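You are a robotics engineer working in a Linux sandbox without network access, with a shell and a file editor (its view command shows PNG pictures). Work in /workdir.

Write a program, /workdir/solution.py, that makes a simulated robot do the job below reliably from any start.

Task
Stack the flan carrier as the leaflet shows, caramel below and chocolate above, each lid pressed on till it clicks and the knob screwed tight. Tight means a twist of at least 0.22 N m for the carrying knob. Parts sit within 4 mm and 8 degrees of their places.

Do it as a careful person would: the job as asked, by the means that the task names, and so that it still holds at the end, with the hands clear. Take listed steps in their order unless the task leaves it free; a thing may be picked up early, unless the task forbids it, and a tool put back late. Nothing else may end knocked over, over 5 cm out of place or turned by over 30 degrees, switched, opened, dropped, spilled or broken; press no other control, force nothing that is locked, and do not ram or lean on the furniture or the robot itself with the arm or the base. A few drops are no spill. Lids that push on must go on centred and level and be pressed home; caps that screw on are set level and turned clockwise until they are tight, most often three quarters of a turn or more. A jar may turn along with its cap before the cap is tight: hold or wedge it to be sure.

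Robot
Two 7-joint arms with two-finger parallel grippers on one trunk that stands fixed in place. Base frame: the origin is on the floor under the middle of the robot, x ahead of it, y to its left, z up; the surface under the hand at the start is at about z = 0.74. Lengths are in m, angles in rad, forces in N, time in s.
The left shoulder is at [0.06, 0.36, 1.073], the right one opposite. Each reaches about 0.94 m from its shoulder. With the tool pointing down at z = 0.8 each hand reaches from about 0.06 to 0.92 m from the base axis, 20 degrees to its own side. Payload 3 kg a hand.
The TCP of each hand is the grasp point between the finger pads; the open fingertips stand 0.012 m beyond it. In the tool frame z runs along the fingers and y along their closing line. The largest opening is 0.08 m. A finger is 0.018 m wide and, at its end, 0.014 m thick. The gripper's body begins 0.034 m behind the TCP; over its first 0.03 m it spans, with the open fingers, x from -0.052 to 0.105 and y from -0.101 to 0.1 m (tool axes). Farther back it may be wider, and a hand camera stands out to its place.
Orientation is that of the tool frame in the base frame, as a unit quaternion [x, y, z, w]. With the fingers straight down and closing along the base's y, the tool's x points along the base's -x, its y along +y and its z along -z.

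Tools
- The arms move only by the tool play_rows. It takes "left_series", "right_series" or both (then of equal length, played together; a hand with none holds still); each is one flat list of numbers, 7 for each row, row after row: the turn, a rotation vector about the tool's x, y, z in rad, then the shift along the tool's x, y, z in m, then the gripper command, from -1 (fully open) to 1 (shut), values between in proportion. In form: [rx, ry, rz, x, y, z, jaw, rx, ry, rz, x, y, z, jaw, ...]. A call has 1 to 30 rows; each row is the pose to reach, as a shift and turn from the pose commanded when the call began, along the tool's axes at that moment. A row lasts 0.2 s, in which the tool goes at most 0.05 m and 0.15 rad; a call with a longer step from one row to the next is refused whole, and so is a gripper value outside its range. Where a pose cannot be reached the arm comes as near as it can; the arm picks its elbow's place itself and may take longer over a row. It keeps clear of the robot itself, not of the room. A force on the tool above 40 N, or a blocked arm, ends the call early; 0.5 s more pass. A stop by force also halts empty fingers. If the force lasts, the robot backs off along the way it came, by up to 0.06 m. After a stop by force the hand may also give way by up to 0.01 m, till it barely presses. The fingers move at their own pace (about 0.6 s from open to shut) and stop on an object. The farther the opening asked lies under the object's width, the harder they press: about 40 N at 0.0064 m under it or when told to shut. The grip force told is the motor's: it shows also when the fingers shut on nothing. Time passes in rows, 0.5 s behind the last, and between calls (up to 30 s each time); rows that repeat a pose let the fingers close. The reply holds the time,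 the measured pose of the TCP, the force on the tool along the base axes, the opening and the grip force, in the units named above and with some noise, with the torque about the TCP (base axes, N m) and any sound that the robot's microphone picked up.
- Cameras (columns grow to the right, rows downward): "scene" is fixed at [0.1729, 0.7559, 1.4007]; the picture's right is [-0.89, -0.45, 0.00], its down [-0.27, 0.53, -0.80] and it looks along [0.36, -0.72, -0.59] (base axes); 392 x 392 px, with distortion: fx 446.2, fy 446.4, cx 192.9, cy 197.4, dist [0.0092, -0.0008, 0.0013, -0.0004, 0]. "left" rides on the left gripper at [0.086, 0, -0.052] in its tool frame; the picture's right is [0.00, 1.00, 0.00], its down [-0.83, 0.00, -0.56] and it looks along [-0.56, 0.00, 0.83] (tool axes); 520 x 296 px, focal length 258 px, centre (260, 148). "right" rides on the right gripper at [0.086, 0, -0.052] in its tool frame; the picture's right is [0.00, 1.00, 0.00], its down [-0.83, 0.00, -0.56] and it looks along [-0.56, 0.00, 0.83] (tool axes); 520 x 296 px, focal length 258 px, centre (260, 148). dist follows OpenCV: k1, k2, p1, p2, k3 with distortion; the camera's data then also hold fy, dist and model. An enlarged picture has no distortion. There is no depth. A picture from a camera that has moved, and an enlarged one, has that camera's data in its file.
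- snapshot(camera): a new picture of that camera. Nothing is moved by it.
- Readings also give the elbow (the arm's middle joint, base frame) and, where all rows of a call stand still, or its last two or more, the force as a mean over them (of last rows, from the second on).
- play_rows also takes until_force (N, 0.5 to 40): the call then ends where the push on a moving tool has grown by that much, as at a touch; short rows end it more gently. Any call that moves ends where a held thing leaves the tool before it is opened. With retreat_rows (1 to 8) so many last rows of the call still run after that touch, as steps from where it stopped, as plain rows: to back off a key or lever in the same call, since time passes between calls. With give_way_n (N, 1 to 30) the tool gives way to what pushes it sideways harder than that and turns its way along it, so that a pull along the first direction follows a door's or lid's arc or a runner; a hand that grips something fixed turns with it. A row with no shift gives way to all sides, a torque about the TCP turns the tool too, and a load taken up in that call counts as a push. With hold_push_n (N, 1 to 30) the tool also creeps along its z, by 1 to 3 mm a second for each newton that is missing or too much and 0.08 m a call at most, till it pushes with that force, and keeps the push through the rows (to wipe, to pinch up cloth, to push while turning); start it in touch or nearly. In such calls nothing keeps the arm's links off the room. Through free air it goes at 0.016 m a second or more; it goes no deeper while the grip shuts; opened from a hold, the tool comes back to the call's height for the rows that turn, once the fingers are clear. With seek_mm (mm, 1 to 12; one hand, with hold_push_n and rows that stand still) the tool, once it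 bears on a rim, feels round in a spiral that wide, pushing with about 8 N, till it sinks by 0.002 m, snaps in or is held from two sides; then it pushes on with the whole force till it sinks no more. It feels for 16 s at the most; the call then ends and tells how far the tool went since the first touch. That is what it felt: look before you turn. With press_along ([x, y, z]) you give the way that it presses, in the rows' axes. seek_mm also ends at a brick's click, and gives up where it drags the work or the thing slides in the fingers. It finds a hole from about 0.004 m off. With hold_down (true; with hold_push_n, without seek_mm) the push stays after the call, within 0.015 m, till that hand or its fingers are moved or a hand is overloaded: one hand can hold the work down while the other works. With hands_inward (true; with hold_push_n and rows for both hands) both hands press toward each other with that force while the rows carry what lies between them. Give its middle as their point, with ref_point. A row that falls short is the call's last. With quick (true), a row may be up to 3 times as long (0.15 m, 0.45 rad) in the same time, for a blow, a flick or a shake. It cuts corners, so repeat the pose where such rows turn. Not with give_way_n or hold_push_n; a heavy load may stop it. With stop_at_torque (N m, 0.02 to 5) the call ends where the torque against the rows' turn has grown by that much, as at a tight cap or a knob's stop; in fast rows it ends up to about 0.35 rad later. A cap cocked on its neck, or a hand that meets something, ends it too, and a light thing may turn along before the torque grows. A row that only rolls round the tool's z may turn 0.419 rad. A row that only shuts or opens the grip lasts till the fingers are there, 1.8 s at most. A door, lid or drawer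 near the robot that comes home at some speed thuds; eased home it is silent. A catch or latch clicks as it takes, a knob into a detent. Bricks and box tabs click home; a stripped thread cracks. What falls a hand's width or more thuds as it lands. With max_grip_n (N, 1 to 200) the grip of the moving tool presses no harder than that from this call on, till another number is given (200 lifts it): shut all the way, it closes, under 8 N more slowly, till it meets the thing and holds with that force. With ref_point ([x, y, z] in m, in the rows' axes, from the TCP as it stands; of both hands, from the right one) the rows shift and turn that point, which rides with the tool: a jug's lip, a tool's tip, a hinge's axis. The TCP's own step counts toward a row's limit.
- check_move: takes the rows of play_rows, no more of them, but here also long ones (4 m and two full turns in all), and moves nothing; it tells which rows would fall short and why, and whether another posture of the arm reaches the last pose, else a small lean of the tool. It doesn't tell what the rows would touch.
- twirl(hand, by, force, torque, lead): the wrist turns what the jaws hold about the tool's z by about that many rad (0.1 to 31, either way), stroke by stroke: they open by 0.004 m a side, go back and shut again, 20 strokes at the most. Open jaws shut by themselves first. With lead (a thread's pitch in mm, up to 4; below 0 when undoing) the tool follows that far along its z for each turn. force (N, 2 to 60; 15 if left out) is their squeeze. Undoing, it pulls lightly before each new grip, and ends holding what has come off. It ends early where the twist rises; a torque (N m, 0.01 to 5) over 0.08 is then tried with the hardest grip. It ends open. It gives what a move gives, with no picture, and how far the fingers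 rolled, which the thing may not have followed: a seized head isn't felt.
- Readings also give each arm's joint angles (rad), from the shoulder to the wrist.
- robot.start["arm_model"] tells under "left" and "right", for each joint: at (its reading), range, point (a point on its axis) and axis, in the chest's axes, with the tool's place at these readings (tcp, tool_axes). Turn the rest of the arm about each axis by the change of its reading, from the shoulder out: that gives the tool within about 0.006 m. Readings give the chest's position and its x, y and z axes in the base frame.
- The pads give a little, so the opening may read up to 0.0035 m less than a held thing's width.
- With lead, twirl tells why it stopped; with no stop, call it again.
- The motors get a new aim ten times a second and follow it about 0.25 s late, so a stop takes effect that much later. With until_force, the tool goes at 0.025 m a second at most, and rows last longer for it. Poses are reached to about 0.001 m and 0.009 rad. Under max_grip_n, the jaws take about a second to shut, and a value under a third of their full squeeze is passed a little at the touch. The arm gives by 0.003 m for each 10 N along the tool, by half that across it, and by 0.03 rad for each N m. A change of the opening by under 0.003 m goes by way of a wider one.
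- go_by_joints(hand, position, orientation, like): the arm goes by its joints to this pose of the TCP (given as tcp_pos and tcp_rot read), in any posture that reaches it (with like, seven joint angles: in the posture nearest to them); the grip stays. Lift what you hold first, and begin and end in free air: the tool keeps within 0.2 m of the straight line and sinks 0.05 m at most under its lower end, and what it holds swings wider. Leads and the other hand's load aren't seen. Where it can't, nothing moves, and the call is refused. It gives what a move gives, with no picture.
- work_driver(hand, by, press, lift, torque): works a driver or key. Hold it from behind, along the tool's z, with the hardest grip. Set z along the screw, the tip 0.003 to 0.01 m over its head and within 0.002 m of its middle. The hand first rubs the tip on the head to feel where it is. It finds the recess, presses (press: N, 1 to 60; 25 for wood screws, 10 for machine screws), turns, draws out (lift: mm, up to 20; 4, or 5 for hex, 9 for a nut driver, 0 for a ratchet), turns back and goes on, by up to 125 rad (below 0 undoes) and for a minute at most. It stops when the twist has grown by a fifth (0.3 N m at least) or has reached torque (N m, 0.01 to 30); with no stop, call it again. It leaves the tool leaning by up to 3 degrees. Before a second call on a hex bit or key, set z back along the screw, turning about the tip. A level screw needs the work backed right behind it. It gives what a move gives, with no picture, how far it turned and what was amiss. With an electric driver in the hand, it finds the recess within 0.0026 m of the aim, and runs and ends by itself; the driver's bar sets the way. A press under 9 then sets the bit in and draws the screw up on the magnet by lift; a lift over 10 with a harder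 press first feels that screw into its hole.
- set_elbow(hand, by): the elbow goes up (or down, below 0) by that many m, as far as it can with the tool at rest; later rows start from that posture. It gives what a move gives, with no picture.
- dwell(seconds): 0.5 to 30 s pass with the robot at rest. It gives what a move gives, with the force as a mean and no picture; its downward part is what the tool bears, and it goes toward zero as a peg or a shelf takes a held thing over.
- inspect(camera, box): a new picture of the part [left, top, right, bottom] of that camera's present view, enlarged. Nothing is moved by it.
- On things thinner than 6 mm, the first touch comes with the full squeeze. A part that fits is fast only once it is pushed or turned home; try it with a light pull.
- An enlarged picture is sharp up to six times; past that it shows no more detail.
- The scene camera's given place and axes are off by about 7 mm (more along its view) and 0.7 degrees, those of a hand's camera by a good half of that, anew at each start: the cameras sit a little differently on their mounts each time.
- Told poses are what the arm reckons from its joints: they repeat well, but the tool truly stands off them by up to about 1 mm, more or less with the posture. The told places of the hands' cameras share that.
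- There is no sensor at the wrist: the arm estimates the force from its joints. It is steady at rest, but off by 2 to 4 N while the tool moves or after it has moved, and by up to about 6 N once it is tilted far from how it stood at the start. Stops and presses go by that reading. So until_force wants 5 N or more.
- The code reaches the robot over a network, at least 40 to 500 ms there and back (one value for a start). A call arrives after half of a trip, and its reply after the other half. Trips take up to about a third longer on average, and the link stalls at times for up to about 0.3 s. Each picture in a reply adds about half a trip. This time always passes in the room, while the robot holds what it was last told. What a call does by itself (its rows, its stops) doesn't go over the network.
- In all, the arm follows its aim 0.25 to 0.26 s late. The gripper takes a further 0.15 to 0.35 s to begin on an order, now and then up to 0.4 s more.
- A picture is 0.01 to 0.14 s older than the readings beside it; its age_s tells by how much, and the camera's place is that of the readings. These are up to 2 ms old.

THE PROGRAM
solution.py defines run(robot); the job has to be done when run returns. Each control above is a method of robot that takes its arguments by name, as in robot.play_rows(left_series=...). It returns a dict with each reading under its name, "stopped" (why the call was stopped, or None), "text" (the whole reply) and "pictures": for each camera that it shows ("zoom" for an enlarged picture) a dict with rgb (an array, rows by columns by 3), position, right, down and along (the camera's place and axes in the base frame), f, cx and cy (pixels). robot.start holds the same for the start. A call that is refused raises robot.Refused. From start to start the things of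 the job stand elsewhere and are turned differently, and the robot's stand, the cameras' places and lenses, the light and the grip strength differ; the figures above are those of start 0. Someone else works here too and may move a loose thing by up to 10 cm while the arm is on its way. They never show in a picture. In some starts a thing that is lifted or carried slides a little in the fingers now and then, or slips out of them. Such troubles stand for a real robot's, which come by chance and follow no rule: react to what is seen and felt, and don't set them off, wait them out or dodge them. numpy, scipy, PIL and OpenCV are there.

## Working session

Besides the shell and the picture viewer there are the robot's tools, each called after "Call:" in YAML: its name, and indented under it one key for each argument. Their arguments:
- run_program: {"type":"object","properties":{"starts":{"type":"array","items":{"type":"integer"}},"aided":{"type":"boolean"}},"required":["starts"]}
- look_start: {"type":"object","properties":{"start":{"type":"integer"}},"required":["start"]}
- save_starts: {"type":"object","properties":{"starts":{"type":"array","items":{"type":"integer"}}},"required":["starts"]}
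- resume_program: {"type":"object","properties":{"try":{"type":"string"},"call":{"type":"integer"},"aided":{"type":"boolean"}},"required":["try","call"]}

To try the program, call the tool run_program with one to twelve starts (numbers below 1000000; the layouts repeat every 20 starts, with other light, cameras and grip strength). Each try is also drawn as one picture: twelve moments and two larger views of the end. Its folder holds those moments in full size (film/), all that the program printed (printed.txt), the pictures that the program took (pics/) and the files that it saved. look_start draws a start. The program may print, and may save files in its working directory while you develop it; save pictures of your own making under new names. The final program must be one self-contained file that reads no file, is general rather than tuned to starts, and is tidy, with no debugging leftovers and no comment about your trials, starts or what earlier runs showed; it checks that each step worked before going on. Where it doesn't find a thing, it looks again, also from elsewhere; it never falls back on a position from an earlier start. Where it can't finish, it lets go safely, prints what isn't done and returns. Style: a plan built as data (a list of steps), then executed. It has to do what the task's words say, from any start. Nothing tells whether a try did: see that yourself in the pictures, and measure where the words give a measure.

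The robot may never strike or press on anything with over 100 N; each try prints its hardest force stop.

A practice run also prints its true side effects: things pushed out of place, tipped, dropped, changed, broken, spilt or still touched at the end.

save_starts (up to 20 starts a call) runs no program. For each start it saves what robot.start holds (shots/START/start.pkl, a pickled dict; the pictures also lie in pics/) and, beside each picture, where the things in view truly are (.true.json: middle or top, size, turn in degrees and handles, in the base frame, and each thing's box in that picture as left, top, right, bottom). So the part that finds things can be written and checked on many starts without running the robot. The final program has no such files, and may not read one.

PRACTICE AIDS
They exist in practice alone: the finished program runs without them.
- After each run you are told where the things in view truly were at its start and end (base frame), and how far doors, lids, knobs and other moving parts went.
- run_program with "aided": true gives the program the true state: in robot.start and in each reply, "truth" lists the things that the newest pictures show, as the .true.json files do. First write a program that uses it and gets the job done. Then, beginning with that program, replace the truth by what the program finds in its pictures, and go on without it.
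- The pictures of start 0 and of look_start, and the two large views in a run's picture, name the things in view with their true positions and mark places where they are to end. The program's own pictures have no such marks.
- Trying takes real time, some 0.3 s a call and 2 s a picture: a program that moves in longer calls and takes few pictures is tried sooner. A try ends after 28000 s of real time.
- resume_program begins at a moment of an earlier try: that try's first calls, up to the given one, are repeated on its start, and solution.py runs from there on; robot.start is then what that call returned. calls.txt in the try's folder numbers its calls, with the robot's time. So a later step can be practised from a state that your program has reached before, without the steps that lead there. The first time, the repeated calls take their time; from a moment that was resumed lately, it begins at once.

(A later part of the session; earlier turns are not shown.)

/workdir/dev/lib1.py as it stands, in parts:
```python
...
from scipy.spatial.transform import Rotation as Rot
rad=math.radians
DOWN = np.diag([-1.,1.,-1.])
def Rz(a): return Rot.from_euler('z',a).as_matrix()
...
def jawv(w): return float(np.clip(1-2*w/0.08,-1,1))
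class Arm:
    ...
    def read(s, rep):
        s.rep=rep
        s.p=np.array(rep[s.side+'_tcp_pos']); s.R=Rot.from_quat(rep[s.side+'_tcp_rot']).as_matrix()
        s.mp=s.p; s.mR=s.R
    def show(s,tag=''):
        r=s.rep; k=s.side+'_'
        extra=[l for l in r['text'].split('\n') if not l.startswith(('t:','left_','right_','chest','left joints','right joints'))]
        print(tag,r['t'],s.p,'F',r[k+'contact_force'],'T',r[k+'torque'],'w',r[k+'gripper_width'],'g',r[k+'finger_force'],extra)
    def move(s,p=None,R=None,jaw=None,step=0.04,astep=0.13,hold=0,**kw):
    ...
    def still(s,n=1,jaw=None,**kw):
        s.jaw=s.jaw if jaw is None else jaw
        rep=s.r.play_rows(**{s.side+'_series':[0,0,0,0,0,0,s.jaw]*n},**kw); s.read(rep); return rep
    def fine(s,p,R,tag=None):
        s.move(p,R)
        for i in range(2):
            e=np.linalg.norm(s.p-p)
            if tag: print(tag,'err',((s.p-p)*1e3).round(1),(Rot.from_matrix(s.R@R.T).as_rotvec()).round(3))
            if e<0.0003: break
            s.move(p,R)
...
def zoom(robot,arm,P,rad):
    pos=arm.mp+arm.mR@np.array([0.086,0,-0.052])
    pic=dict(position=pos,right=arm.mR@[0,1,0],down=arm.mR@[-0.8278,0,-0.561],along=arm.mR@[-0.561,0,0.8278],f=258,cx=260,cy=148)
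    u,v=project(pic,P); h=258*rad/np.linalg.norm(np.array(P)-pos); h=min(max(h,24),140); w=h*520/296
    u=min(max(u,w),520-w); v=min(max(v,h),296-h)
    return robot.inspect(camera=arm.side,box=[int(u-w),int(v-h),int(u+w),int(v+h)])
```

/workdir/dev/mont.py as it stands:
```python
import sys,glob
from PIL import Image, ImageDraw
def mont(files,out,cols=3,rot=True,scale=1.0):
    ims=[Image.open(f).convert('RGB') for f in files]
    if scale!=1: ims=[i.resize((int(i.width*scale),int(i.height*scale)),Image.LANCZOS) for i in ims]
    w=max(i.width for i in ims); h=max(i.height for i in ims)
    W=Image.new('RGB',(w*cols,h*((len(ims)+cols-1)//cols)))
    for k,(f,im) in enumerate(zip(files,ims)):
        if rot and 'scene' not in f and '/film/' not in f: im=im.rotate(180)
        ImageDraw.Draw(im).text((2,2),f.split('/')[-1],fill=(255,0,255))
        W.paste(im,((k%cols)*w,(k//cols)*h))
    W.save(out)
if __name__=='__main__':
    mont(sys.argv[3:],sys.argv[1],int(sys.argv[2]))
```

Call:
resume_program:
  try: "006_start19"
  call: 44

```text
start 19: the program ran to its end; ended at 166 s after 96 calls; force stops 1, the hardest at 40 N; side effects: none; picture: runs/007_start19/film.png
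truly, at the start (base frame, m): flan carrier base middle [0.586, 0.097, 0.808], turned -88.0 degrees; short spacer middle [0.391, -0.198, 0.75], turned 38.0 degrees; cup rack middle [0.473, 0.345, 0.751], turned -90.0 degrees; caramel flan cup middle [0.432, 0.222, 0.76], turned 64.0 degrees; caramel flan cup middle [0.695, -0.082, 0.76], turned -148.0 degrees; caramel flan cup middle [0.721, 0.121, 0.76], turned -141.0 degrees; long spacer middle [0.598, -0.281, 0.76], turned -168.0 degrees; cup rack middle [0.633, 0.408, 0.751], turned 175.0 degrees; chocolate flan cup middle [0.572, 0.227, 0.76], turned -170.0 degrees; chocolate flan cup middle [0.495, -0.085, 0.76], turned -92.0 degrees; chocolate flan cup middle [0.705, 0.233, 0.76], turned 106.0 degrees; thick washer middle [0.391, -0.254, 0.744], turned 114.0 degrees; flan lid middle [0.421, 0.059, 0.751], turned -116.0 degrees; flan lid middle [0.4, -0.088, 0.751], turned -102.0 degrees; flan lid middle [0.477, -0.222, 0.751], turned -139.0 degrees; flan lid middle [0.589, -0.143, 0.751], turned -174.0 degrees
truly, at the end (base frame, m): flan carrier base middle [0.589, 0.098, 0.808], turned -88.0 degrees; cup rack middle [0.577, 0.097, 0.779], turned -88.0 degrees; caramel flan cup middle [0.541, 0.096, 0.772], turned 156.0 degrees; caramel flan cup middle [0.611, 0.14, 0.772], turned -81.0 degrees; caramel flan cup middle [0.615, 0.057, 0.772], turned 122.0 degrees; long spacer middle [0.598, -0.281, 0.76], turned -168.0 degrees; cup rack middle [0.633, 0.408, 0.751], turned 175.0 degrees; chocolate flan cup middle [0.572, 0.227, 0.76], turned -170.0 degrees; chocolate flan cup middle [0.495, -0.085, 0.76], turned -92.0 degrees; chocolate flan cup middle [0.705, 0.233, 0.76], turned 106.0 degrees; thick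 washer middle [0.391, -0.254, 0.744], turned 114.0 degrees; flan lid middle [0.541, 0.096, 0.797], turned -73.0 degrees; flan lid middle [0.4, -0.088, 0.751], turned -102.0 degrees; flan lid middle [0.477, -0.222, 0.751], turned -139.0 degrees; flan lid middle [0.589, -0.143, 0.751], turned -174.0 degrees; flan lid middle [0.782, -0.184, 0.751], turned 160.0 degrees
.7, -0.4] T [0.08, 0.05, 0.0] w 0.0532 g 32.5 []
hover 123.8 [0.6087 0.1388 0.8157] F [0.3, -0.1, -1.9] T [0.17, 0.0, 0.12] w 0.0532 g 32.6 []
seat 127.0 [0.6084 0.1395 0.7862] F [-0.4, -0.1, 0.8] T [0.01, 0.03, 0.06] w 0.0532 g 32.5 ["stopped in row 12 (left hand): the force on the tool changed by as much as was asked; the commanded pose now lies on the row's line, as far along as the tool got"]
grip 137.8 [0.421  0.059  0.7634] F [0.8, -0.9, -0.1] T [0.27, 0.06, 0.07] w 0.0147 g 32.9 []
hover 144.5 [0.5383 0.0952 0.83  ] F [0.4, -0.1, -0.5] T [0.15, 0.01, 0.09] w 0.0147 g 32.5 []
touch 147.9 [0.538  0.095  0.8089] F [1.3, -1.3, -1.6] T [0.1, 0.11, 0.03] w 0.015 g 33.6 ['heard: snap', "stopped in row 13 (left hand): the force on the tool changed by as much as was asked; the commanded pose now lies on the row's line, as far along as the tool got"]
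press 149.2 [0.5383 0.0951 0.8079] F [-1.0, 1.6, 5.0] T [0.14, 0.04, -0.01] w 0.0147 g 33.1 []
press 150.3 [0.5383 0.0954 0.8076] F [0.0, 0.2, 3.5] T [0.09, -0.13, 0.14] w 0.0143 g 32.3 []
press 151.5 [0.5381 0.0954 0.8073] F [1.3, -0.3, 5.7] T [0.23, 0.25, 0.02] w 0.0147 g 32.8 []
press 152.1 [0.5381 0.0953 0.8081] F [1.2, -0.7, 1.7] T [0.05, 0.12, 0.06] w 0.015 g 33.3 ['stops so far: 1, the hardest at 40 N', 'stopped in row 1 (left hand): the force on the tool passed its limit at 40 N (the readings are from after the stop); the commanded pose is now the measured one']
press 153.3 [0.5383 0.0958 0.8076] F [0.6, 0.5, 4.2] T [0.17, -0.01, 0.03] w 0.0147 g 32.8 ['stops so far: 1, the hardest at 40 N']
press 154.4 [0.5386 0.0955 0.8073] F [1.0, -1.5, 3.4] T [0.14, 0.22, 0.06] w 0.0147 g 32.8 ['stops so far: 1, the hardest at 40 N']
press 155.6 [0.5387 0.095  0.8072] F [0.8, 0.1, 8.2] T [0.17, -0.17, -0.01] w 0.0145 g 32.7 ['stops so far: 1, the hardest at 40 N']
press 156.8 [0.5387 0.0947 0.8072] F [0.3, 0.1, 9.5] T [0.0, -0.15, 0.0] w 0.0145 g 33.1 ['stops so far: 1, the hardest at 40 N']
press 157.9 [0.5387 0.0948 0.807 ] F [-1.0, 0.1, 11.3] T [-0.06, -0.19, 0.07] w 0.0145 g 33.0 ['stops so far: 1, the hardest at 40 N']
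press 159.1 [0.5386 0.0948 0.807 ] F [0.1, 0.0, 11.4] T [0.01, 0.02, 0.08] w 0.0145 g 33.7 ['stops so far: 1, the hardest at 40 N']
press 160.2 [0.5387 0.0946 0.807 ] F [-0.8, 0.6, 14.2] T [-0.01, -0.01, 0.1] w 0.0145 g 32.9 ['stops so far: 1, the hardest at 40 N']
press 161.4 [0.5387 0.0946 0.8069] F [-1.7, 1.4, 16.8] T [-0.01, -0.01, 0.02] w 0.0145 g 32.3 ['stops so far: 1, the hardest at 40 N']
```

```bash
cd /workdir; d=$(ls -d runs/* | tail -1); ls $d/pics/*.png | tail -13; python3 dev/mont.py /tmp/a.png 3 $(ls $d/pics/*.png | tail -13)
```

```text
runs/007_start19/pics/079_left.png
runs/007_start19/pics/085_left.png
runs/007_start19/pics/090_left.png
runs/007_start19/pics/100_left.png
runs/007_start19/pics/106_left.png
runs/007_start19/pics/111_left.png
runs/007_start19/pics/120_left.png
runs/007_start19/pics/126_left.png
runs/007_start19/pics/131_left.png
runs/007_start19/pics/140_left.png
runs/007_start19/pics/146_left.png
runs/007_start19/pics/162_left.png
runs/007_start19/pics/165_left.png
```

View /tmp/a.png

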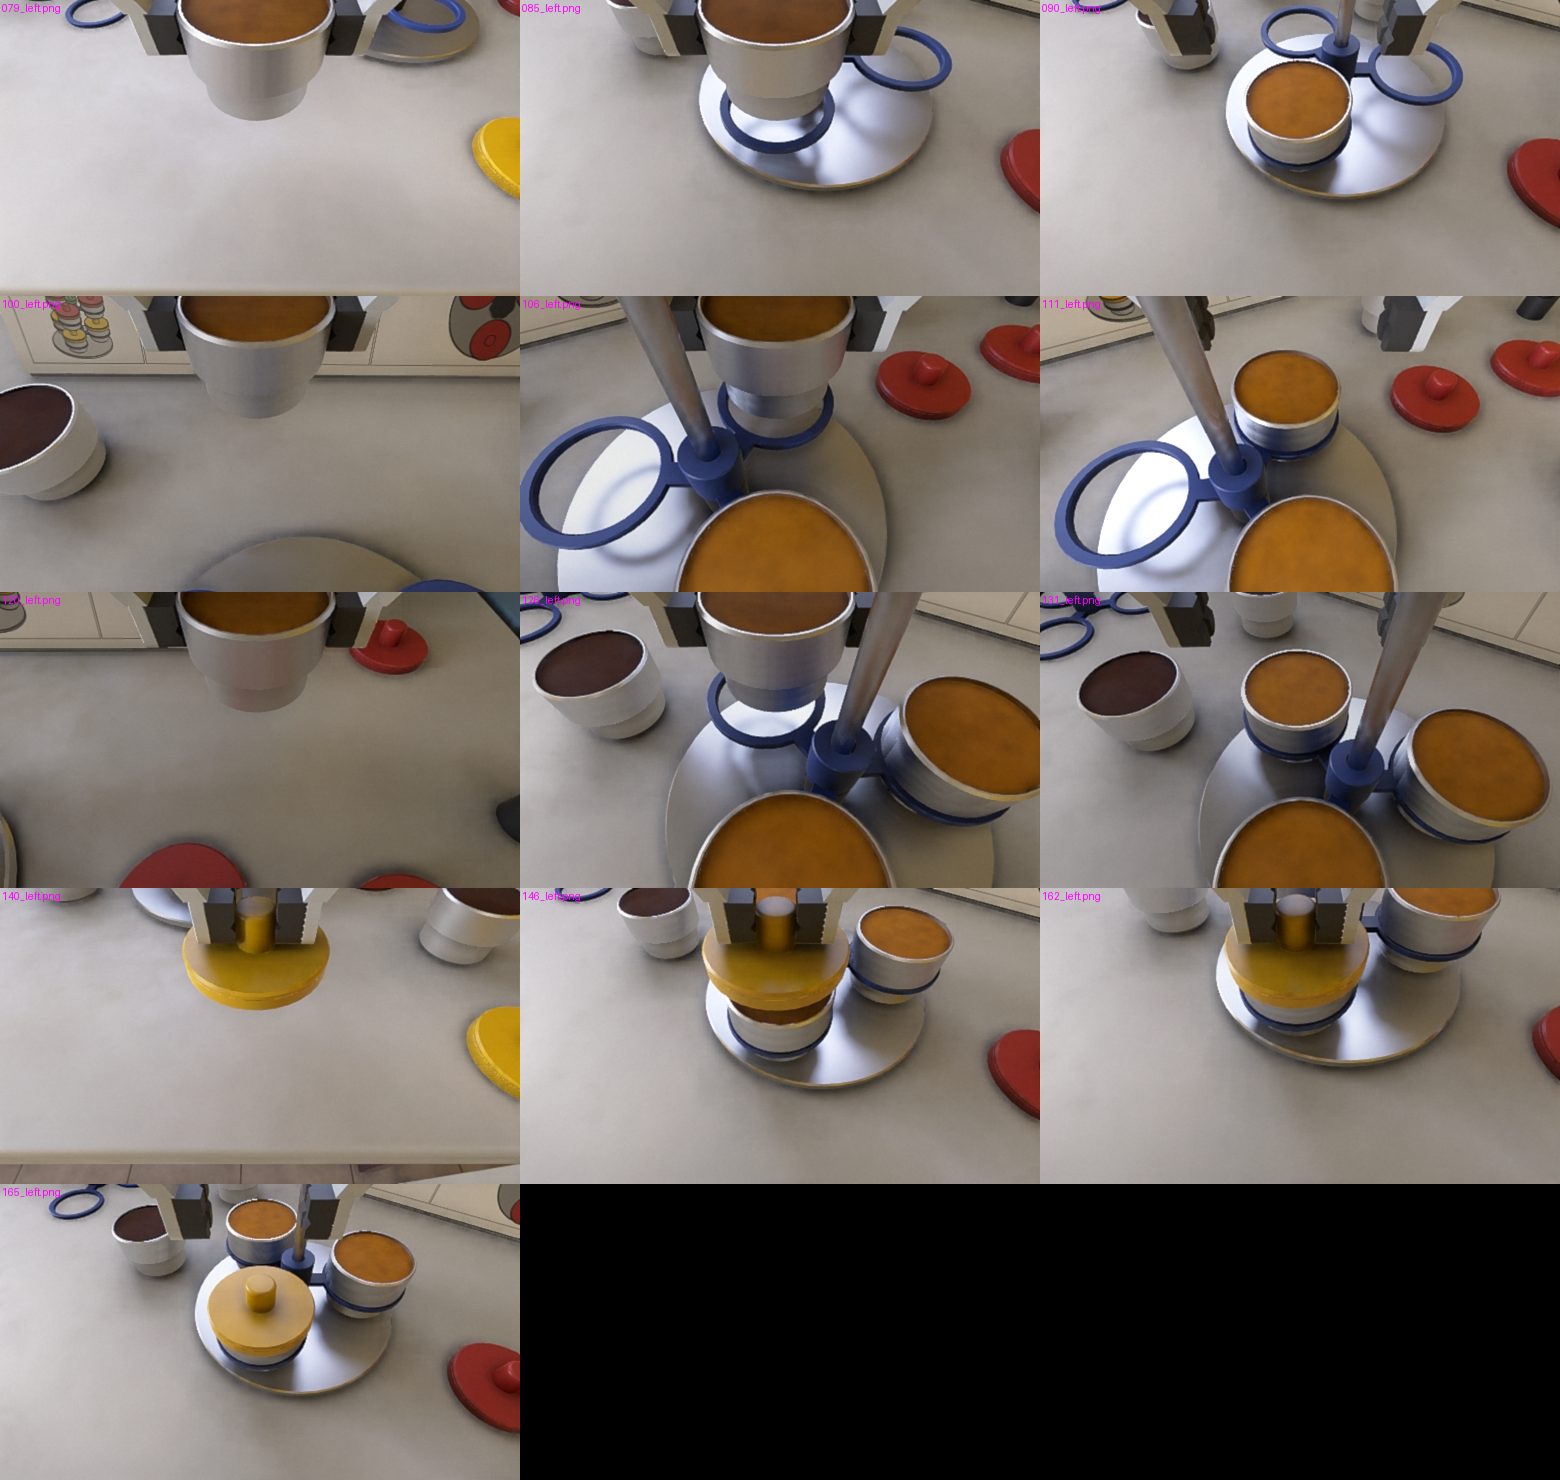

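```bash
cd /workdir; head -16 runs/007_start19/printed.txt | cut -c1-200; tail -3 runs/007_start19/calls.txt
```

```text
e [ 0.  -0.6  0.1] [ 0.3 -0.8 -0.1] [ 0.3 -0.8 -0.1] [ 0.3 -0.8 -0.1] still [ 0.3 -0.8 -0.1]
e [0.  0.5 0.2] [-0.1  0.5  0. ] [0.  0.5 0. ] [-0.1  0.5  0. ] still [0.  0.5 0. ]
e [ 0.1 -0.4  0.6] [ 0.2 -0.3  0.6] [ 0.2 -0.3  0.6] [ 0.2 -0.3  0.6] still [ 0.2 -0.3  0.6]
grip 71.9 [0.4322 0.2224 0.7742] F [0.1, -0.3, -0.7] T [0.22, -0.02, 0.1] w 0.0528 g 33.2 []
hover 78.8 [0.5379 0.0947 0.8164] F [-0.8, -0.7, -1.1] T [0.18, -0.15, 0.07] w 0.0528 g 32.9 []
seat 82.0 [0.5385 0.0954 0.7858] F [1.0, -0.1, -0.1] T [0.11, 0.15, 0.06] w 0.0528 g 32.5 ["stopped in row 13 (left hand): the force on the tool changed by as much as was asked; the commanded pose now
grip 95.1 [0.7212 0.1217 0.7742] F [-0.4, 0.2, -0.5] T [0.08, -0.06, 0.14] w 0.0532 g 33.1 []
hover 101.9 [0.612  0.0561 0.8164] F [-0.3, 0.4, -1.1] T [0.09, -0.11, 0.07] w 0.0532 g 33.0 []
seat 105.0 [0.612  0.0567 0.7862] F [0.5, -0.3, 0.7] T [0.19, -0.09, 0.09] w 0.0532 g 33.1 ["stopped in row 12 (left hand): the force on the tool changed by as much as was asked; the commanded pose no
grip 116.7 [ 0.6947 -0.0823  0.774 ] F [0.7, -0.7, -0.4] T [0.08, 0.05, 0.0] w 0.0532 g 32.5 []
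hover 123.8 [0.6087 0.1388 0.8157] F [0.3, -0.1, -1.9] T [0.17, 0.0, 0.12] w 0.0532 g 32.6 []
seat 127.0 [0.6084 0.1395 0.7862] F [-0.4, -0.1, 0.8] T [0.01, 0.03, 0.06] w 0.0532 g 32.5 ["stopped in row 12 (left hand): the force on the tool changed by as much as was asked; the commanded pose no
grip 137.8 [0.421  0.059  0.7634] F [0.8, -0.9, -0.1] T [0.27, 0.06, 0.07] w 0.0147 g 32.9 []
hover 144.5 [0.5383 0.0952 0.83  ] F [0.4, -0.1, -0.5] T [0.15, 0.01, 0.09] w 0.0147 g 32.5 []
touch 147.9 [0.538  0.095  0.8089] F [1.3, -1.3, -1.6] T [0.1, 0.11, 0.03] w 0.015 g 33.6 ['heard: snap', "stopped in row 13 (left hand): the force on the tool changed by as much as was asked; the com
press 149.2 [0.5383 0.0951 0.8079] F [-1.0, 1.6, 5.0] T [0.14, 0.04, -0.01] w 0.0147 g 33.1 []
138 164.9 s play_rows
139 165.0 s snapshot
140 166.2 s play_rows
```

```bash
cd /workdir
cat dev/lib1.py > solution.py; cat >> solution.py <<'EOF'
def run(robot):
    L=Arm(robot,'left'); R=Arm(robot,'right')
    def base():
        t=[t for t in robot.snapshot(camera='scene')['truth'] if 'base' in t['name']][0]
        return np.array(t['centre'][:2])
    B=base()
    L.move([*B,0.95],DOWN,jaw=jawv(0.06))
    for x,y in [(-40,26),(-40,-26),(-37,31),(-34,34),(-31,37),(-43,22),(40,26),(40,-26),(45,16),(37,31),(34,34),(31,37)]:
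        c=B-(DOWN@np.array([x,y,0])/1e3)[:2]
        L.move([*c,0.86],DOWN); L.move([*c,0.85],DOWN)
        r=L.move([*c,0.78],DOWN,step=0.005,until_force=5); z=L.p[2]
        L.move([*c,0.86],DOWN); B2=base()
        print(x,y,'depth',round(0.877-z,4),bool(r['stopped']),((B2-B)*1e3).round(0)); B=B2
EOF
```

```text
(no output)
```

Call:
run_program:
  starts: [19]
  aided: true

```text
start 19: the program ran to its end; ended at 76 s after 62 calls; force stops 0; side effects: none; picture: runs/008_start19/film.png
truly, at the start (base frame, m): flan carrier base middle [0.586, 0.097, 0.808], turned -88.0 degrees; short spacer middle [0.391, -0.198, 0.75], turned 38.0 degrees; cup rack middle [0.473, 0.345, 0.751], turned -90.0 degrees; caramel flan cup middle [0.432, 0.222, 0.76], turned 64.0 degrees; caramel flan cup middle [0.695, -0.082, 0.76], turned -148.0 degrees; caramel flan cup middle [0.721, 0.121, 0.76], turned -141.0 degrees; long spacer middle [0.598, -0.281, 0.76], turned -168.0 degrees; cup rack middle [0.633, 0.408, 0.751], turned 175.0 degrees; chocolate flan cup middle [0.572, 0.227, 0.76], turned -170.0 degrees; chocolate flan cup middle [0.495, -0.085, 0.76], turned -92.0 degrees; chocolate flan cup middle [0.705, 0.233, 0.76], turned 106.0 degrees; thick washer middle [0.391, -0.254, 0.744], turned 114.0 degrees; flan lid middle [0.421, 0.059, 0.751], turned -116.0 degrees; flan lid middle [0.4, -0.088, 0.751], turned -102.0 degrees; flan lid middle [0.477, -0.222, 0.751], turned -139.0 degrees; flan lid middle [0.589, -0.143, 0.751], turned -174.0 degrees
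truly, at the end (base frame, m): flan carrier base middle [0.535, 0.091, 0.808], turned -89.0 degrees; short spacer middle [0.391, -0.198, 0.75], turned 38.0 degrees; cup rack middle [0.473, 0.345, 0.751], turned -90.0 degrees; caramel flan cup middle [0.695, -0.082, 0.76], turned -148.0 degrees; caramel flan cup middle [0.721, 0.121, 0.76], turned -141.0 degrees; long spacer middle [0.598, -0.281, 0.76], turned -168.0 degrees; cup rack middle [0.633, 0.408, 0.751], turned 175.0 degrees; chocolate flan cup middle [0.572, 0.227, 0.76], turned -170.0 degrees; chocolate flan cup middle [0.495, -0.085, 0.76], turned -92.0 degrees; chocolate flan cup middle [0.705, 0.233, 0.76], turned 106.0 degrees; thick washer middle [0.391, -0.254, 0.744], turned 114.0 degrees; flan lid middle [0.421, 0.059, 0.751], turned -116.0 degrees; flan lid middle [0.4, -0.088, 0.751], turned -102.0 degrees; flan lid middle [0.477, -0.222, 0.751], turned -139.0 degrees; flan lid middle [0.589, -0.143, 0.751], turned -174.0 degrees; flan lid middle [0.782, -0.184, 0.751], turned 160.0 degrees
-40 26 depth 0.0346 True [-51.  -6.]
-40 -26 depth 0.0977 False [0. 0.]
-37 31 depth 0.0976 False [0. 0.]
-34 34 depth 0.0969 False [0. 0.]
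-31 37 depth 0.0906 True [0. 0.]
-43 22 depth 0.0969 False [0. 0.]
40 26 depth 0.0973 False [0. 0.]
40 -26 depth 0.0976 False [0. 0.]
45 16 depth 0.0973 False [0. 0.]
37 31 depth 0.0973 False [0. 0.]
34 34 depth 0.0968 False [0. 0.]
31 37 depth 0.0968 False [0. 0.]
```

```bash
cd /workdir
cat dev/lib1.py > solution.py; cat >> solution.py <<'EOF'
def run(robot):
    L=Arm(robot,'left'); R=Arm(robot,'right')
    B=np.array([0.589,0.098])
    def base():
        t=[t for t in robot.snapshot(camera='scene')['truth'] if 'base' in t['name']]
        if t: B[:]=t[0]['centre'][:2]; print('base',B)
    def pick(A,xy,z,w,yaw=0,grip=200):
        Rm=Rz(rad(yaw))@DOWN
        A.move([A.p[0],A.p[1],max(A.p[2],0.95)])
        A.move([*xy,0.95],Rm,jaw=jawv(w))
        A.move([*xy,z+0.04],Rm)
        A.move([*xy,z],Rm,step=0.01)
        A.still(1,jaw=1,max_grip_n=grip); A.show('grip')
        A.move([*xy,0.95],Rm)
    def ring(k): 
        a=rad(182+120*k); return B+0.048*np.array([math.cos(a),math.sin(a)])
    def cup(A,xy,k,yaw,dz=0.062):
        pick(A,xy,0.774,0.08)
        Rm=Rz(rad(yaw))@DOWN; c=ring(k)
        A.move([*c,0.95],Rm); A.move([*c,0.816+dz],Rm)
        robot.snapshot(camera=A.side)
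        A.move([*c,0.775+dz],Rm,step=0.003,until_force=5); A.show('seat')
        A.still(1,jaw=jawv(0.066)); A.move([*c,0.95],Rm)
    def lid(A,xy,k,yaw,dz=0):
        pick(A,xy,0.763,0.05)
        Rm=Rz(rad(yaw))@DOWN; c=ring(k)
        A.move([*c,0.95],Rm); A.move([*c,0.825+dz],Rm)
        robot.snapshot(camera=A.side)
        A.move([*c,0.80+dz],Rm,step=0.001,until_force=5); A.show('touch')
        A.still(8,hold_push_n=15); A.show('press')
        A.still(1,jaw=jawv(0.036)); A.move([*c,0.95],Rm); base()
    def thread(A,below,zend,w,yaw=0):
        Rm=Rz(rad(yaw))@DOWN
        A.move([*B,0.95],Rm)
        A.fine(np.array([*B,0.877+below+0.01]),Rm)
        zoom(robot,A,[*B,0.877+below/2],0.03)
        A.move([*B,zend],Rm,step=0.003,until_force=7); A.show('thread')
        A.still(1,jaw=jawv(w))
        A.move([*B,0.95],Rm)
        robot.snapshot(camera=A.side); base()
    def away(A): A.move([0.45,0.4 if A is L else -0.3,1.0],DOWN)
    away(L)
    lid(R,[0.4,-0.088],1,-28)
    lid(R,[0.477,-0.222],2,32)
    pick(R,[0.598,-0.281],0.776,0.05); thread(R,0.036,0.848,0.034)
    away(R)
    a=rad(175+90)
    pick(L,np.array([0.633,0.408])+0.012*np.array([math.cos(a),math.sin(a)]),0.759,0.05,yaw=-95+120); thread(L,0.019,0.849,0.034,yaw=2)
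    cup(L,[0.572,0.227],0,0)
    cup(L,[0.705,0.233],2,32)
    cup(L,[0.495,-0.085],1,-28)
    away(L)
    lid(R,[0.589,-0.143],0,0,0.062)
    lid(R,[0.602,-0.049],1,-28,0.062)
    lid(R,[0.782,-0.184],2,32,0.062)
    pick(R,[0.391,-0.254],0.7535,0.05); thread(R,0.0135,0.873,0.036)
EOF
```

```text
(no output)
```

Call:
resume_program:
  try: "007_start19"
  call: 140
  aided: true

```text
start 19: the program ran to its end; ended at 399 s after 157 calls; force stops 2, the hardest at 40 N; side effects: none; picture: runs/009_start19/film.png
truly, at the start (base frame, m): flan carrier base middle [0.586, 0.097, 0.808], turned -88.0 degrees; short spacer middle [0.391, -0.198, 0.75], turned 38.0 degrees; cup rack middle [0.473, 0.345, 0.751], turned -90.0 degrees; caramel flan cup middle [0.432, 0.222, 0.76], turned 64.0 degrees; caramel flan cup middle [0.695, -0.082, 0.76], turned -148.0 degrees; caramel flan cup middle [0.721, 0.121, 0.76], turned -141.0 degrees; long spacer middle [0.598, -0.281, 0.76], turned -168.0 degrees; cup rack middle [0.633, 0.408, 0.751], turned 175.0 degrees; chocolate flan cup middle [0.572, 0.227, 0.76], turned -170.0 degrees; chocolate flan cup middle [0.495, -0.085, 0.76], turned -92.0 degrees; chocolate flan cup middle [0.705, 0.233, 0.76], turned 106.0 degrees; thick washer middle [0.391, -0.254, 0.744], turned 114.0 degrees; flan lid middle [0.421, 0.059, 0.751], turned -116.0 degrees; flan lid middle [0.4, -0.088, 0.751], turned -102.0 degrees; flan lid middle [0.477, -0.222, 0.751], turned -139.0 degrees; flan lid middle [0.589, -0.143, 0.751], turned -174.0 degrees
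truly, at the end (base frame, m): flan carrier base middle [0.592, 0.098, 0.808], turned -88.0 degrees; short spacer middle [0.592, 0.098, 0.758], turned 13.0 degrees; cup rack middle [0.586, 0.108, 0.779], turned -153.0 degrees; caramel flan cup middle [0.641, 0.095, 0.772], turned 99.0 degrees; caramel flan cup middle [0.565, 0.056, 0.772], turned 84.0 degrees; long spacer middle [0.598, -0.284, 0.76], turned -167.0 degrees; cup rack middle [0.603, 0.1, 0.805], turned 99.0 degrees; chocolate flan cup middle [0.374, 0.073, 0.766], turned -151.0 degrees; chocolate flan cup middle [0.662, 0.021, 0.76], turned -42.0 degrees; chocolate flan cup middle [0.711, 0.307, 0.767], turned 134.0 degrees; thick washer middle [0.592, 0.099, 0.82], turned 113.0 degrees; flan lid middle [0.569, 0.14, 0.797], turned 148.0 degrees; flan lid middle [0.565, 0.056, 0.797], turned -169.0 degrees; flan lid middle [0.641, 0.095, 0.797], turned 74.0 degrees; flan lid middle [0.355, 0.089, 0.772], turned -156.0 degrees; flan lid middle [0.628, 0.152, 0.759], turned 177.0 degrees
ops so far: 2, the hardest at 40 N']
seat 288.0 [0.6112 0.1388 0.8417] F [0.9, -0.3, 2.1] T [0.16, 0.08, 0.15] w 0.0535 g 33.6 ['stops so far: 2, the hardest at 40 N', "stopped in row 15 (left hand): the force on the tool changed by as much as was asked; the commanded pose now lies on the row's line, as far along as the tool got"]
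grip 297.8 [ 0.4948 -0.0848  0.7743] F [0.3, -1.0, 0.0] T [0.27, 0.04, 0.13] w 0.0532 g 32.6 ['stops so far: 2, the hardest at 40 N']
seat 305.4 [0.614  0.0563 0.8433] F [1.0, -0.6, 0.5] T [0.06, 0.17, 0.01] w 0.0532 g 33.0 ['stops so far: 2, the hardest at 40 N', "stopped in row 14 (left hand): the force on the tool changed by as much as was asked; the commanded pose now lies on the row's line, as far along as the tool got"]
grip 318.9 [ 0.59   -0.1421  0.7629] F [0.8, -0.7, 1.2] T [0.15, -0.02, -0.04] w 0.015 g 33.2 ['stops so far: 2, the hardest at 40 N']
touch 328.7 [0.5409 0.0948 0.8685] F [0.5, -0.2, 0.6] T [0.07, -0.05, 0.02] w 0.015 g 32.7 ['stops so far: 2, the hardest at 40 N', "stopped in row 23 (right hand): the force on the tool changed by as much as was asked; the commanded pose now lies on the row's line, as far along as the tool got"]
press 330.9 [0.5416 0.098  0.8596] F [0.3, 0.7, 7.4] T [-0.05, -0.33, 0.12] w 0.015 g 33.3 ['heard: snap, pop', 'stops so far: 2, the hardest at 40 N']
base [0.593 0.096]
grip 339.7 [ 0.6013 -0.049   0.7633] F [0.0, 0.6, 1.6] T [-0.01, -0.13, 0.04] w 0.0147 g 33.1 ['stops so far: 2, the hardest at 40 N']
touch 349.4 [0.6184 0.0552 0.8611] F [-0.4, -0.6, 0.0] T [0.07, -0.27, 0.09] w 0.0147 g 33.0 ['stops so far: 2, the hardest at 40 N']
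press 351.7 [0.6193 0.0551 0.8174] F [-0.2, 0.9, 2.2] T [-0.17, -0.16, -0.04] w 0.015 g 32.9 ['stops so far: 2, the hardest at 40 N']
base [0.592 0.098]
grip 362.2 [ 0.7821 -0.1842  0.7617] F [-1.3, -0.5, -0.5] T [0.07, -0.23, 0.08] w 0.0145 g 33.1 ['stops so far: 2, the hardest at 40 N']
touch 373.1 [0.6144 0.1399 0.8621] F [-0.9, 0.1, -0.3] T [-0.1, -0.17, 0.09] w 0.0147 g 32.8 ['stops so far: 2, the hardest at 40 N']
press 375.3 [0.6159 0.141  0.8194] F [-3.3, -2.0, 7.7] T [-0.17, 0.0, 0.06] w 0.0147 g 33.1 ['stops so far: 2, the hardest at 40 N']
base [0.592 0.098]
grip 386.8 [ 0.3912 -0.254   0.753 ] F [1.0, -0.3, 1.1] T [0.01, 0.01, 0.04] w 0.0253 g 33.2 ['stops so far: 2, the hardest at 40 N']
thread 396.2 [0.591  0.0986 0.8732] F [-0.3, 0.9, 0.1] T [-0.06, -0.18, 0.08] w 0.0253 g 32.8 ['stops so far: 2, the hardest at 40 N']
base [0.592 0.098]
```

```bash
cd /workdir; d=$(ls -d runs/* | tail -1); cut -c1-150 $d/printed.txt | head -32; tail -1 $d/calls.txt; python3 dev/mont.py /tmp/a.png 3 $(ls $d/pics/*.png | grep -v scene| tail -12)
```

```text
grip 175.8 [ 0.4    -0.0882  0.7625] F [1.1, 0.5, -0.3] T [-0.03, 0.0, 0.06] w 0.0147 g 32.3 ['stops so far: 1, the hardest at 40 N']
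touch 185.8 [0.6156 0.0576 0.8082] F [1.7, 0.0, 1.1] T [-0.02, 0.03, 0.06] w 0.0147 g 32.5 ['heard: snap', 'stops so far: 1, the hardest at 40 N', "st
press 187.9 [0.6164 0.0576 0.8062] F [1.1, -1.4, 14.9] T [0.04, 0.03, 0.09] w 0.0147 g 33.1 ['stops so far: 1, the hardest at 40 N']
base [0.589 0.098]
grip 198.8 [ 0.4767 -0.2219  0.7632] F [0.5, 1.2, -0.2] T [-0.12, -0.06, 0.04] w 0.0147 g 32.9 ['stops so far: 1, the hardest at 40 N']
touch 207.8 [0.6118 0.14   0.8136] F [-0.2, 1.3, 0.1] T [-0.04, -0.13, 0.05] w 0.0147 g 33.1 ['stops so far: 1, the hardest at 40 N', "stopped in row 
press 209.1 [0.6131 0.1409 0.8074] F [0.2, 0.2, 2.3] T [0.19, -0.02, 0.0] w 0.0147 g 32.5 ['heard: snap', 'stops so far: 2, the hardest at 40 N', 'sto
base [0.588 0.097]
grip 219.7 [ 0.6026 -0.2819  0.7935] F [-2.6, -2.7, 32.9] T [-2.84, -0.1, -0.17] w 0.0 g 25.8 ['stops so far: 2, the hardest at 40 N']
thread 229.5 [0.588  0.0974 0.889 ] F [1.1, 1.3, 0.5] T [-0.13, -0.09, 0.14] w 0.0 g 25.9 ['stops so far: 2, the hardest at 40 N', "stopped in row 14 
base [0.588 0.097]
grip 242.0 [0.632  0.396  0.7594] F [0.6, 0.0, -0.3] T [0.09, 0.13, 0.12] w 0.0209 g 33.1 ['stops so far: 2, the hardest at 40 N']
thread 252.9 [0.5883 0.0972 0.8488] F [0.2, -0.3, -1.3] T [0.15, 0.01, 0.07] w 0.0209 g 33.2 ['stops so far: 2, the hardest at 40 N']
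base [0.588 0.097]
grip 262.3 [0.572  0.2272 0.7738] F [0.6, -1.3, -0.4] T [0.17, 0.09, 0.05] w 0.053 g 33.2 ['stops so far: 2, the hardest at 40 N']
seat 269.9 [0.5396 0.0945 0.8416] F [0.5, 0.1, 0.5] T [0.18, 0.05, 0.03] w 0.053 g 32.9 ['stops so far: 2, the hardest at 40 N', "stopped in row 14 (l
grip 280.0 [0.7049 0.2338 0.7734] F [-0.3, -1.1, 0.1] T [0.16, 0.06, 0.22] w 0.0535 g 33.1 ['stops so far: 2, the hardest at 40 N']
seat 288.0 [0.6112 0.1388 0.8417] F [0.9, -0.3, 2.1] T [0.16, 0.08, 0.15] w 0.0535 g 33.6 ['stops so far: 2, the hardest at 40 N', "stopped in row 15 
grip 297.8 [ 0.4948 -0.0848  0.7743] F [0.3, -1.0, 0.0] T [0.27, 0.04, 0.13] w 0.0532 g 32.6 ['stops so far: 2, the hardest at 40 N']
seat 305.4 [0.614  0.0563 0.8433] F [1.0, -0.6, 0.5] T [0.06, 0.17, 0.01] w 0.0532 g 33.0 ['stops so far: 2, the hardest at 40 N', "stopped in row 14 
grip 318.9 [ 0.59   -0.1421  0.7629] F [0.8, -0.7, 1.2] T [0.15, -0.02, -0.04] w 0.015 g 33.2 ['stops so far: 2, the hardest at 40 N']
touch 328.7 [0.5409 0.0948 0.8685] F [0.5, -0.2, 0.6] T [0.07, -0.05, 0.02] w 0.015 g 32.7 ['stops so far: 2, the hardest at 40 N', "stopped in row 23
press 330.9 [0.5416 0.098  0.8596] F [0.3, 0.7, 7.4] T [-0.05, -0.33, 0.12] w 0.015 g 33.3 ['heard: snap, pop', 'stops so far: 2, the hardest at 40 N'
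base [0.593 0.096]
grip 339.7 [ 0.6013 -0.049   0.7633] F [0.0, 0.6, 1.6] T [-0.01, -0.13, 0.04] w 0.0147 g 33.1 ['stops so far: 2, the hardest at 40 N']
touch 349.4 [0.6184 0.0552 0.8611] F [-0.4, -0.6, 0.0] T [0.07, -0.27, 0.09] w 0.0147 g 33.0 ['stops so far: 2, the hardest at 40 N']
press 351.7 [0.6193 0.0551 0.8174] F [-0.2, 0.9, 2.2] T [-0.17, -0.16, -0.04] w 0.015 g 32.9 ['stops so far: 2, the hardest at 40 N']
base [0.592 0.098]
grip 362.2 [ 0.7821 -0.1842  0.7617] F [-1.3, -0.5, -0.5] T [0.07, -0.23, 0.08] w 0.0145 g 33.1 ['stops so far: 2, the hardest at 40 N']
touch 373.1 [0.6144 0.1399 0.8621] F [-0.9, 0.1, -0.3] T [-0.1, -0.17, 0.09] w 0.0147 g 32.8 ['stops so far: 2, the hardest at 40 N']
press 375.3 [0.6159 0.141  0.8194] F [-3.3, -2.0, 7.7] T [-0.17, 0.0, 0.06] w 0.0147 g 33.1 ['stops so far: 2, the hardest at 40 N']
base [0.592 0.098]
297 398.5 s snapshot
```

View /tmp/a.png

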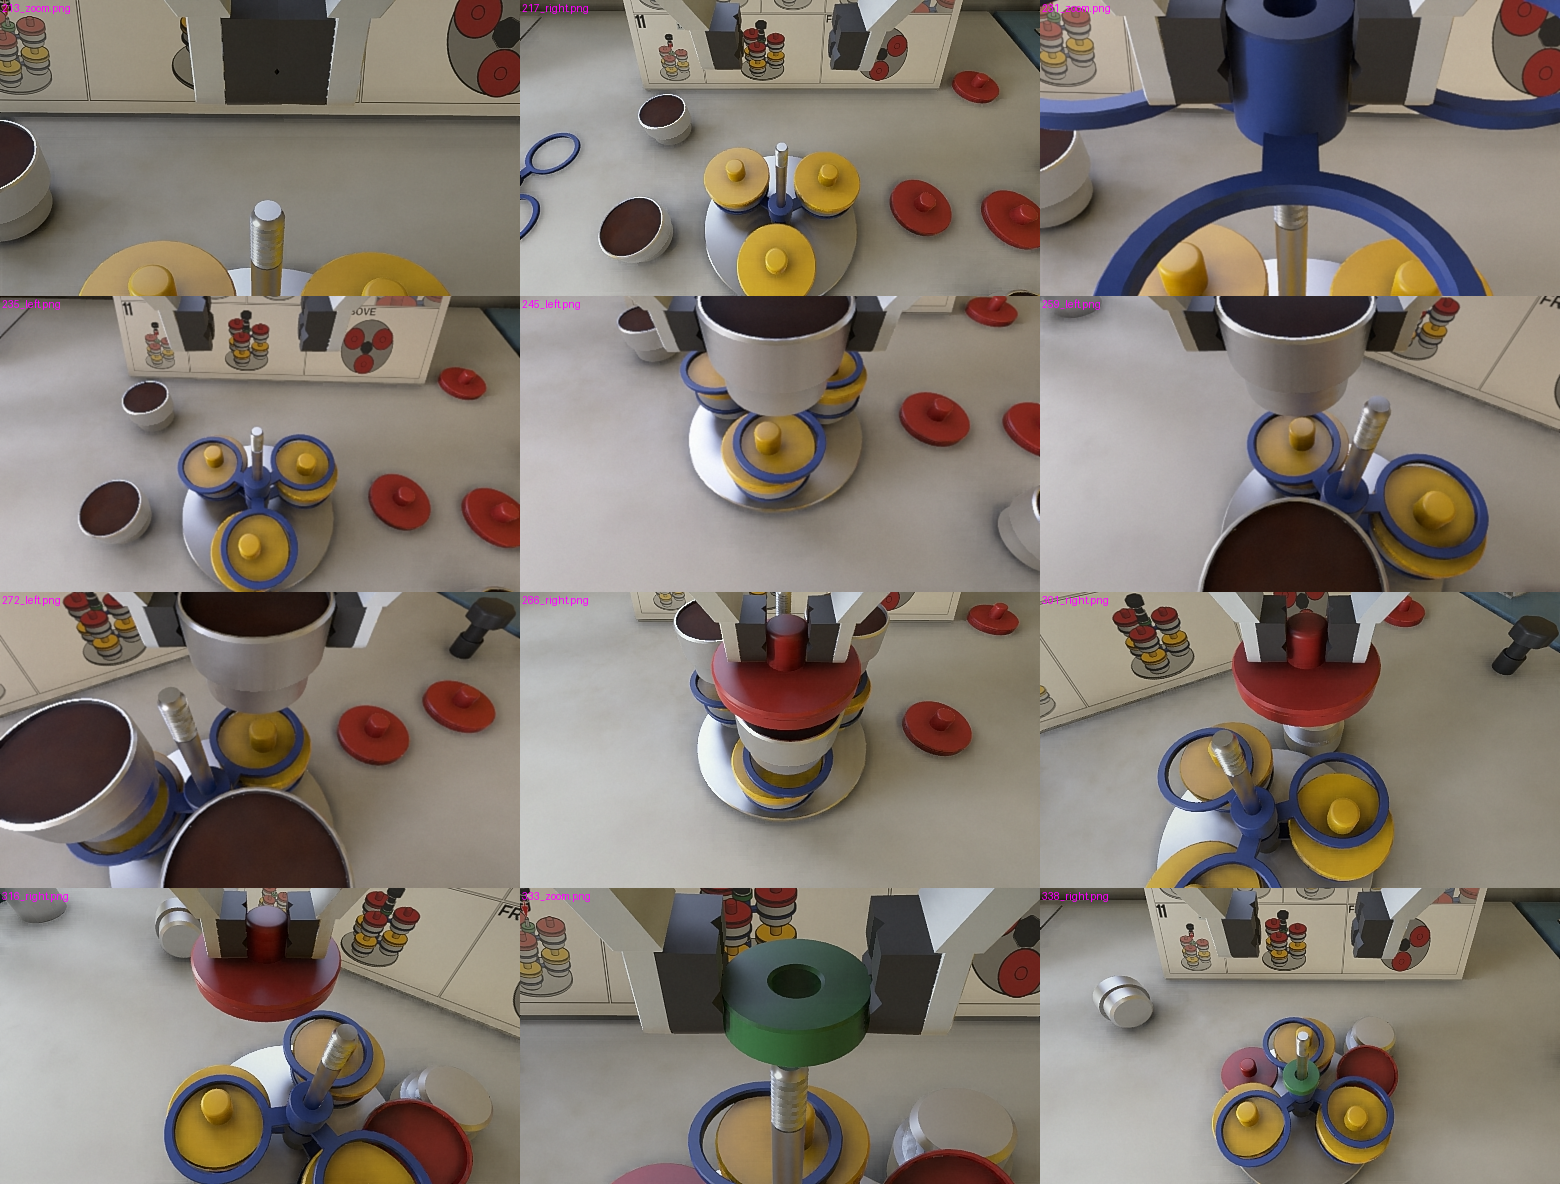

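```bash
cd /workdir
python3 - <<'EOF'
s=open('/workdir/dev/lib1.py').read()
s=s.replace("extra=[l for l in r['text'].split('\\n') if not l.startswith(('t:',","extra=[l[:CUT] for l in r['text'].split('\\n') if not l.startswith(('stops so','t:',").replace("rad=math.radians","rad=math.radians; CUT=400")
open('/workdir/dev/lib1.py','w').write(s)
EOF
cat dev/lib1.py > solution.py; cat >> solution.py <<'EOF'
def run(robot):
    L=Arm(robot,'left'); R=Arm(robot,'right')
    B=np.array([0.586,0.097])
    def pick(A,xy,z,w,yaw=0,grip=200):
        Rm=Rz(rad(yaw))@DOWN
        A.move([A.p[0],A.p[1],max(A.p[2],0.95)])
        A.move([*xy,0.95],Rm,jaw=jawv(w))
        A.move([*xy,z+0.04],Rm)
        A.move([*xy,z],Rm,step=0.01)
        A.still(1,jaw=1,max_grip_n=grip); A.show('grip')
        A.move([*xy,0.95],Rm)
    def thread(A,below,zend,w,yaw=0):
        Rm=Rz(rad(yaw))@DOWN
        A.move([*B,0.95],Rm)
        A.fine(np.array([*B,0.877+below+0.01]),Rm)
        A.move([*B,zend],Rm,step=0.003,until_force=7); A.show('thread')
        A.still(1,jaw=jawv(w))
        A.move([*B,0.95],Rm)
        robot.snapshot(camera=A.side)
    def away(A): A.move([0.45,0.4 if A is L else -0.3,1.0],DOWN)
    away(L)
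    pick(R,[0.598,-0.281],0.776,0.05,yaw=-85); thread(R,0.036,0.848,0.034)
    pick(R,[0.391,-0.254],0.7535,0.05)
    away(R)
    a=rad(175+90)
    pick(L,np.array([0.633,0.408])+0.012*np.array([math.cos(a),math.sin(a)]),0.759,0.05,yaw=-95+120); thread(L,0.019,0.849,0.034,yaw=2)
    away(L)
    thread(R,0.0135,0.873,0.036)
    K=np.array([0.658,-0.222])
    for yaw in (0,-90):
        Rm=Rz(rad(yaw))@DOWN
        R.move([*K,0.9],Rm,jaw=-1); R.move([*K,0.82],Rm); robot.snapshot(camera='right')
    R.move([*K,0.82],Rm,jaw=1,hold=4); R.move([*K,0.78],Rm,step=0.002,until_force=5); R.show('knob top'); R.move([*K,0.83],Rm)
EOF
```

```text
(no output)
```

Call:
resume_program:
  try: "006_start19"
  call: 44

```text
start 19: the program ran to its end; ended at 133 s after 52 calls; force stops 0; side effects: none; picture: runs/010_start19/film.png
truly, at the start (base frame, m): flan carrier base middle [0.586, 0.097, 0.808], turned -88.0 degrees; short spacer middle [0.391, -0.198, 0.75], turned 38.0 degrees; cup rack middle [0.473, 0.345, 0.751], turned -90.0 degrees; caramel flan cup middle [0.432, 0.222, 0.76], turned 64.0 degrees; caramel flan cup middle [0.695, -0.082, 0.76], turned -148.0 degrees; caramel flan cup middle [0.721, 0.121, 0.76], turned -141.0 degrees; long spacer middle [0.598, -0.281, 0.76], turned -168.0 degrees; cup rack middle [0.633, 0.408, 0.751], turned 175.0 degrees; chocolate flan cup middle [0.572, 0.227, 0.76], turned -170.0 degrees; chocolate flan cup middle [0.495, -0.085, 0.76], turned -92.0 degrees; chocolate flan cup middle [0.705, 0.233, 0.76], turned 106.0 degrees; thick washer middle [0.391, -0.254, 0.744], turned 114.0 degrees; flan lid middle [0.421, 0.059, 0.751], turned -116.0 degrees; flan lid middle [0.4, -0.088, 0.751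], turned -102.0 degrees; flan lid middle [0.477, -0.222, 0.751], turned -139.0 degrees; flan lid middle [0.589, -0.143, 0.751], turned -174.0 degrees
truly, at the end (base frame, m): flan carrier base middle [0.586, 0.097, 0.808], turned -88.0 degrees; short spacer middle [0.586, 0.097, 0.758], turned 38.0 degrees; cup rack middle [0.575, 0.097, 0.779], turned -88.0 degrees; caramel flan cup middle [0.432, 0.222, 0.76], turned 64.0 degrees; caramel flan cup middle [0.695, -0.082, 0.76], turned -148.0 degrees; caramel flan cup middle [0.721, 0.121, 0.76], turned -141.0 degrees; long spacer middle [0.586, 0.097, 0.81], turned -83.0 degrees; cup rack middle [0.59, 0.108, 0.841], turned 159.0 degrees; chocolate flan cup middle [0.572, 0.227, 0.76], turned -170.0 degrees; chocolate flan cup middle [0.495, -0.085, 0.76], turned -92.0 degrees; chocolate flan cup middle [0.705, 0.233, 0.76], turned 106.0 degrees; thick washer middle [0.587, 0.097, 0.856], turned 114.0 degrees; flan lid middle [0.421, 0.059, 0.751], turned -116.0 degrees; flan lid middle [0.4, -0.088, 0.751], turned -102.0 degrees; flan lid middle [0.477, -0.222, 0.751], turned -139.0 degrees; flan lid middle [0.589, -0.143, 0.751], turned -174.0 degrees
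grip 60.0 [ 0.5979 -0.2806  0.7751] F [0.6, 0.2, -0.6] T [-0.06, -0.02, 0.1] w 0.0191 g 33.3 []
thread 72.6 [0.5856 0.0972 0.8483] F [0.4, 0.4, -0.2] T [-0.02, -0.06, 0.19] w 0.0191 g 33.4 []
grip 83.1 [ 0.3911 -0.254   0.7532] F [-0.1, -0.2, 0.8] T [0.12, -0.11, 0.05] w 0.0253 g 32.8 []
grip 93.4 [0.6317 0.3963 0.7593] F [-1.0, -0.7, -0.9] T [0.19, 0.01, 0.09] w 0.0209 g 33.4 []
thread 104.0 [0.5854 0.0969 0.8496] F [-3.1, -0.3, -0.4] T [0.21, -0.02, 0.12] w 0.0202 g 33.2 []
thread 117.3 [0.5862 0.0972 0.8732] F [0.1, -0.5, -0.4] T [0.03, -0.11, 0.1] w 0.0253 g 32.8 []
knob top 131.8 [ 0.6588 -0.222   0.8064] F [0.1, 2.1, -1.3] T [-0.26, -0.1, 0.07] w 0.0 g 25.7 ["stopped in row 10 (right hand): the force on the tool changed by as much as was asked; the commanded pose now lies on the row's line, as far along as the tool got"]
```

```bash
cd /workdir; d=$(ls -d runs/* | tail -1); tail -1 $d/calls.txt; python3 dev/mont.py /tmp/a.png 3 $(ls $d/pics/*.png | grep -v scene| tail -5)
```

```text
96 132.6 s play_rows
```

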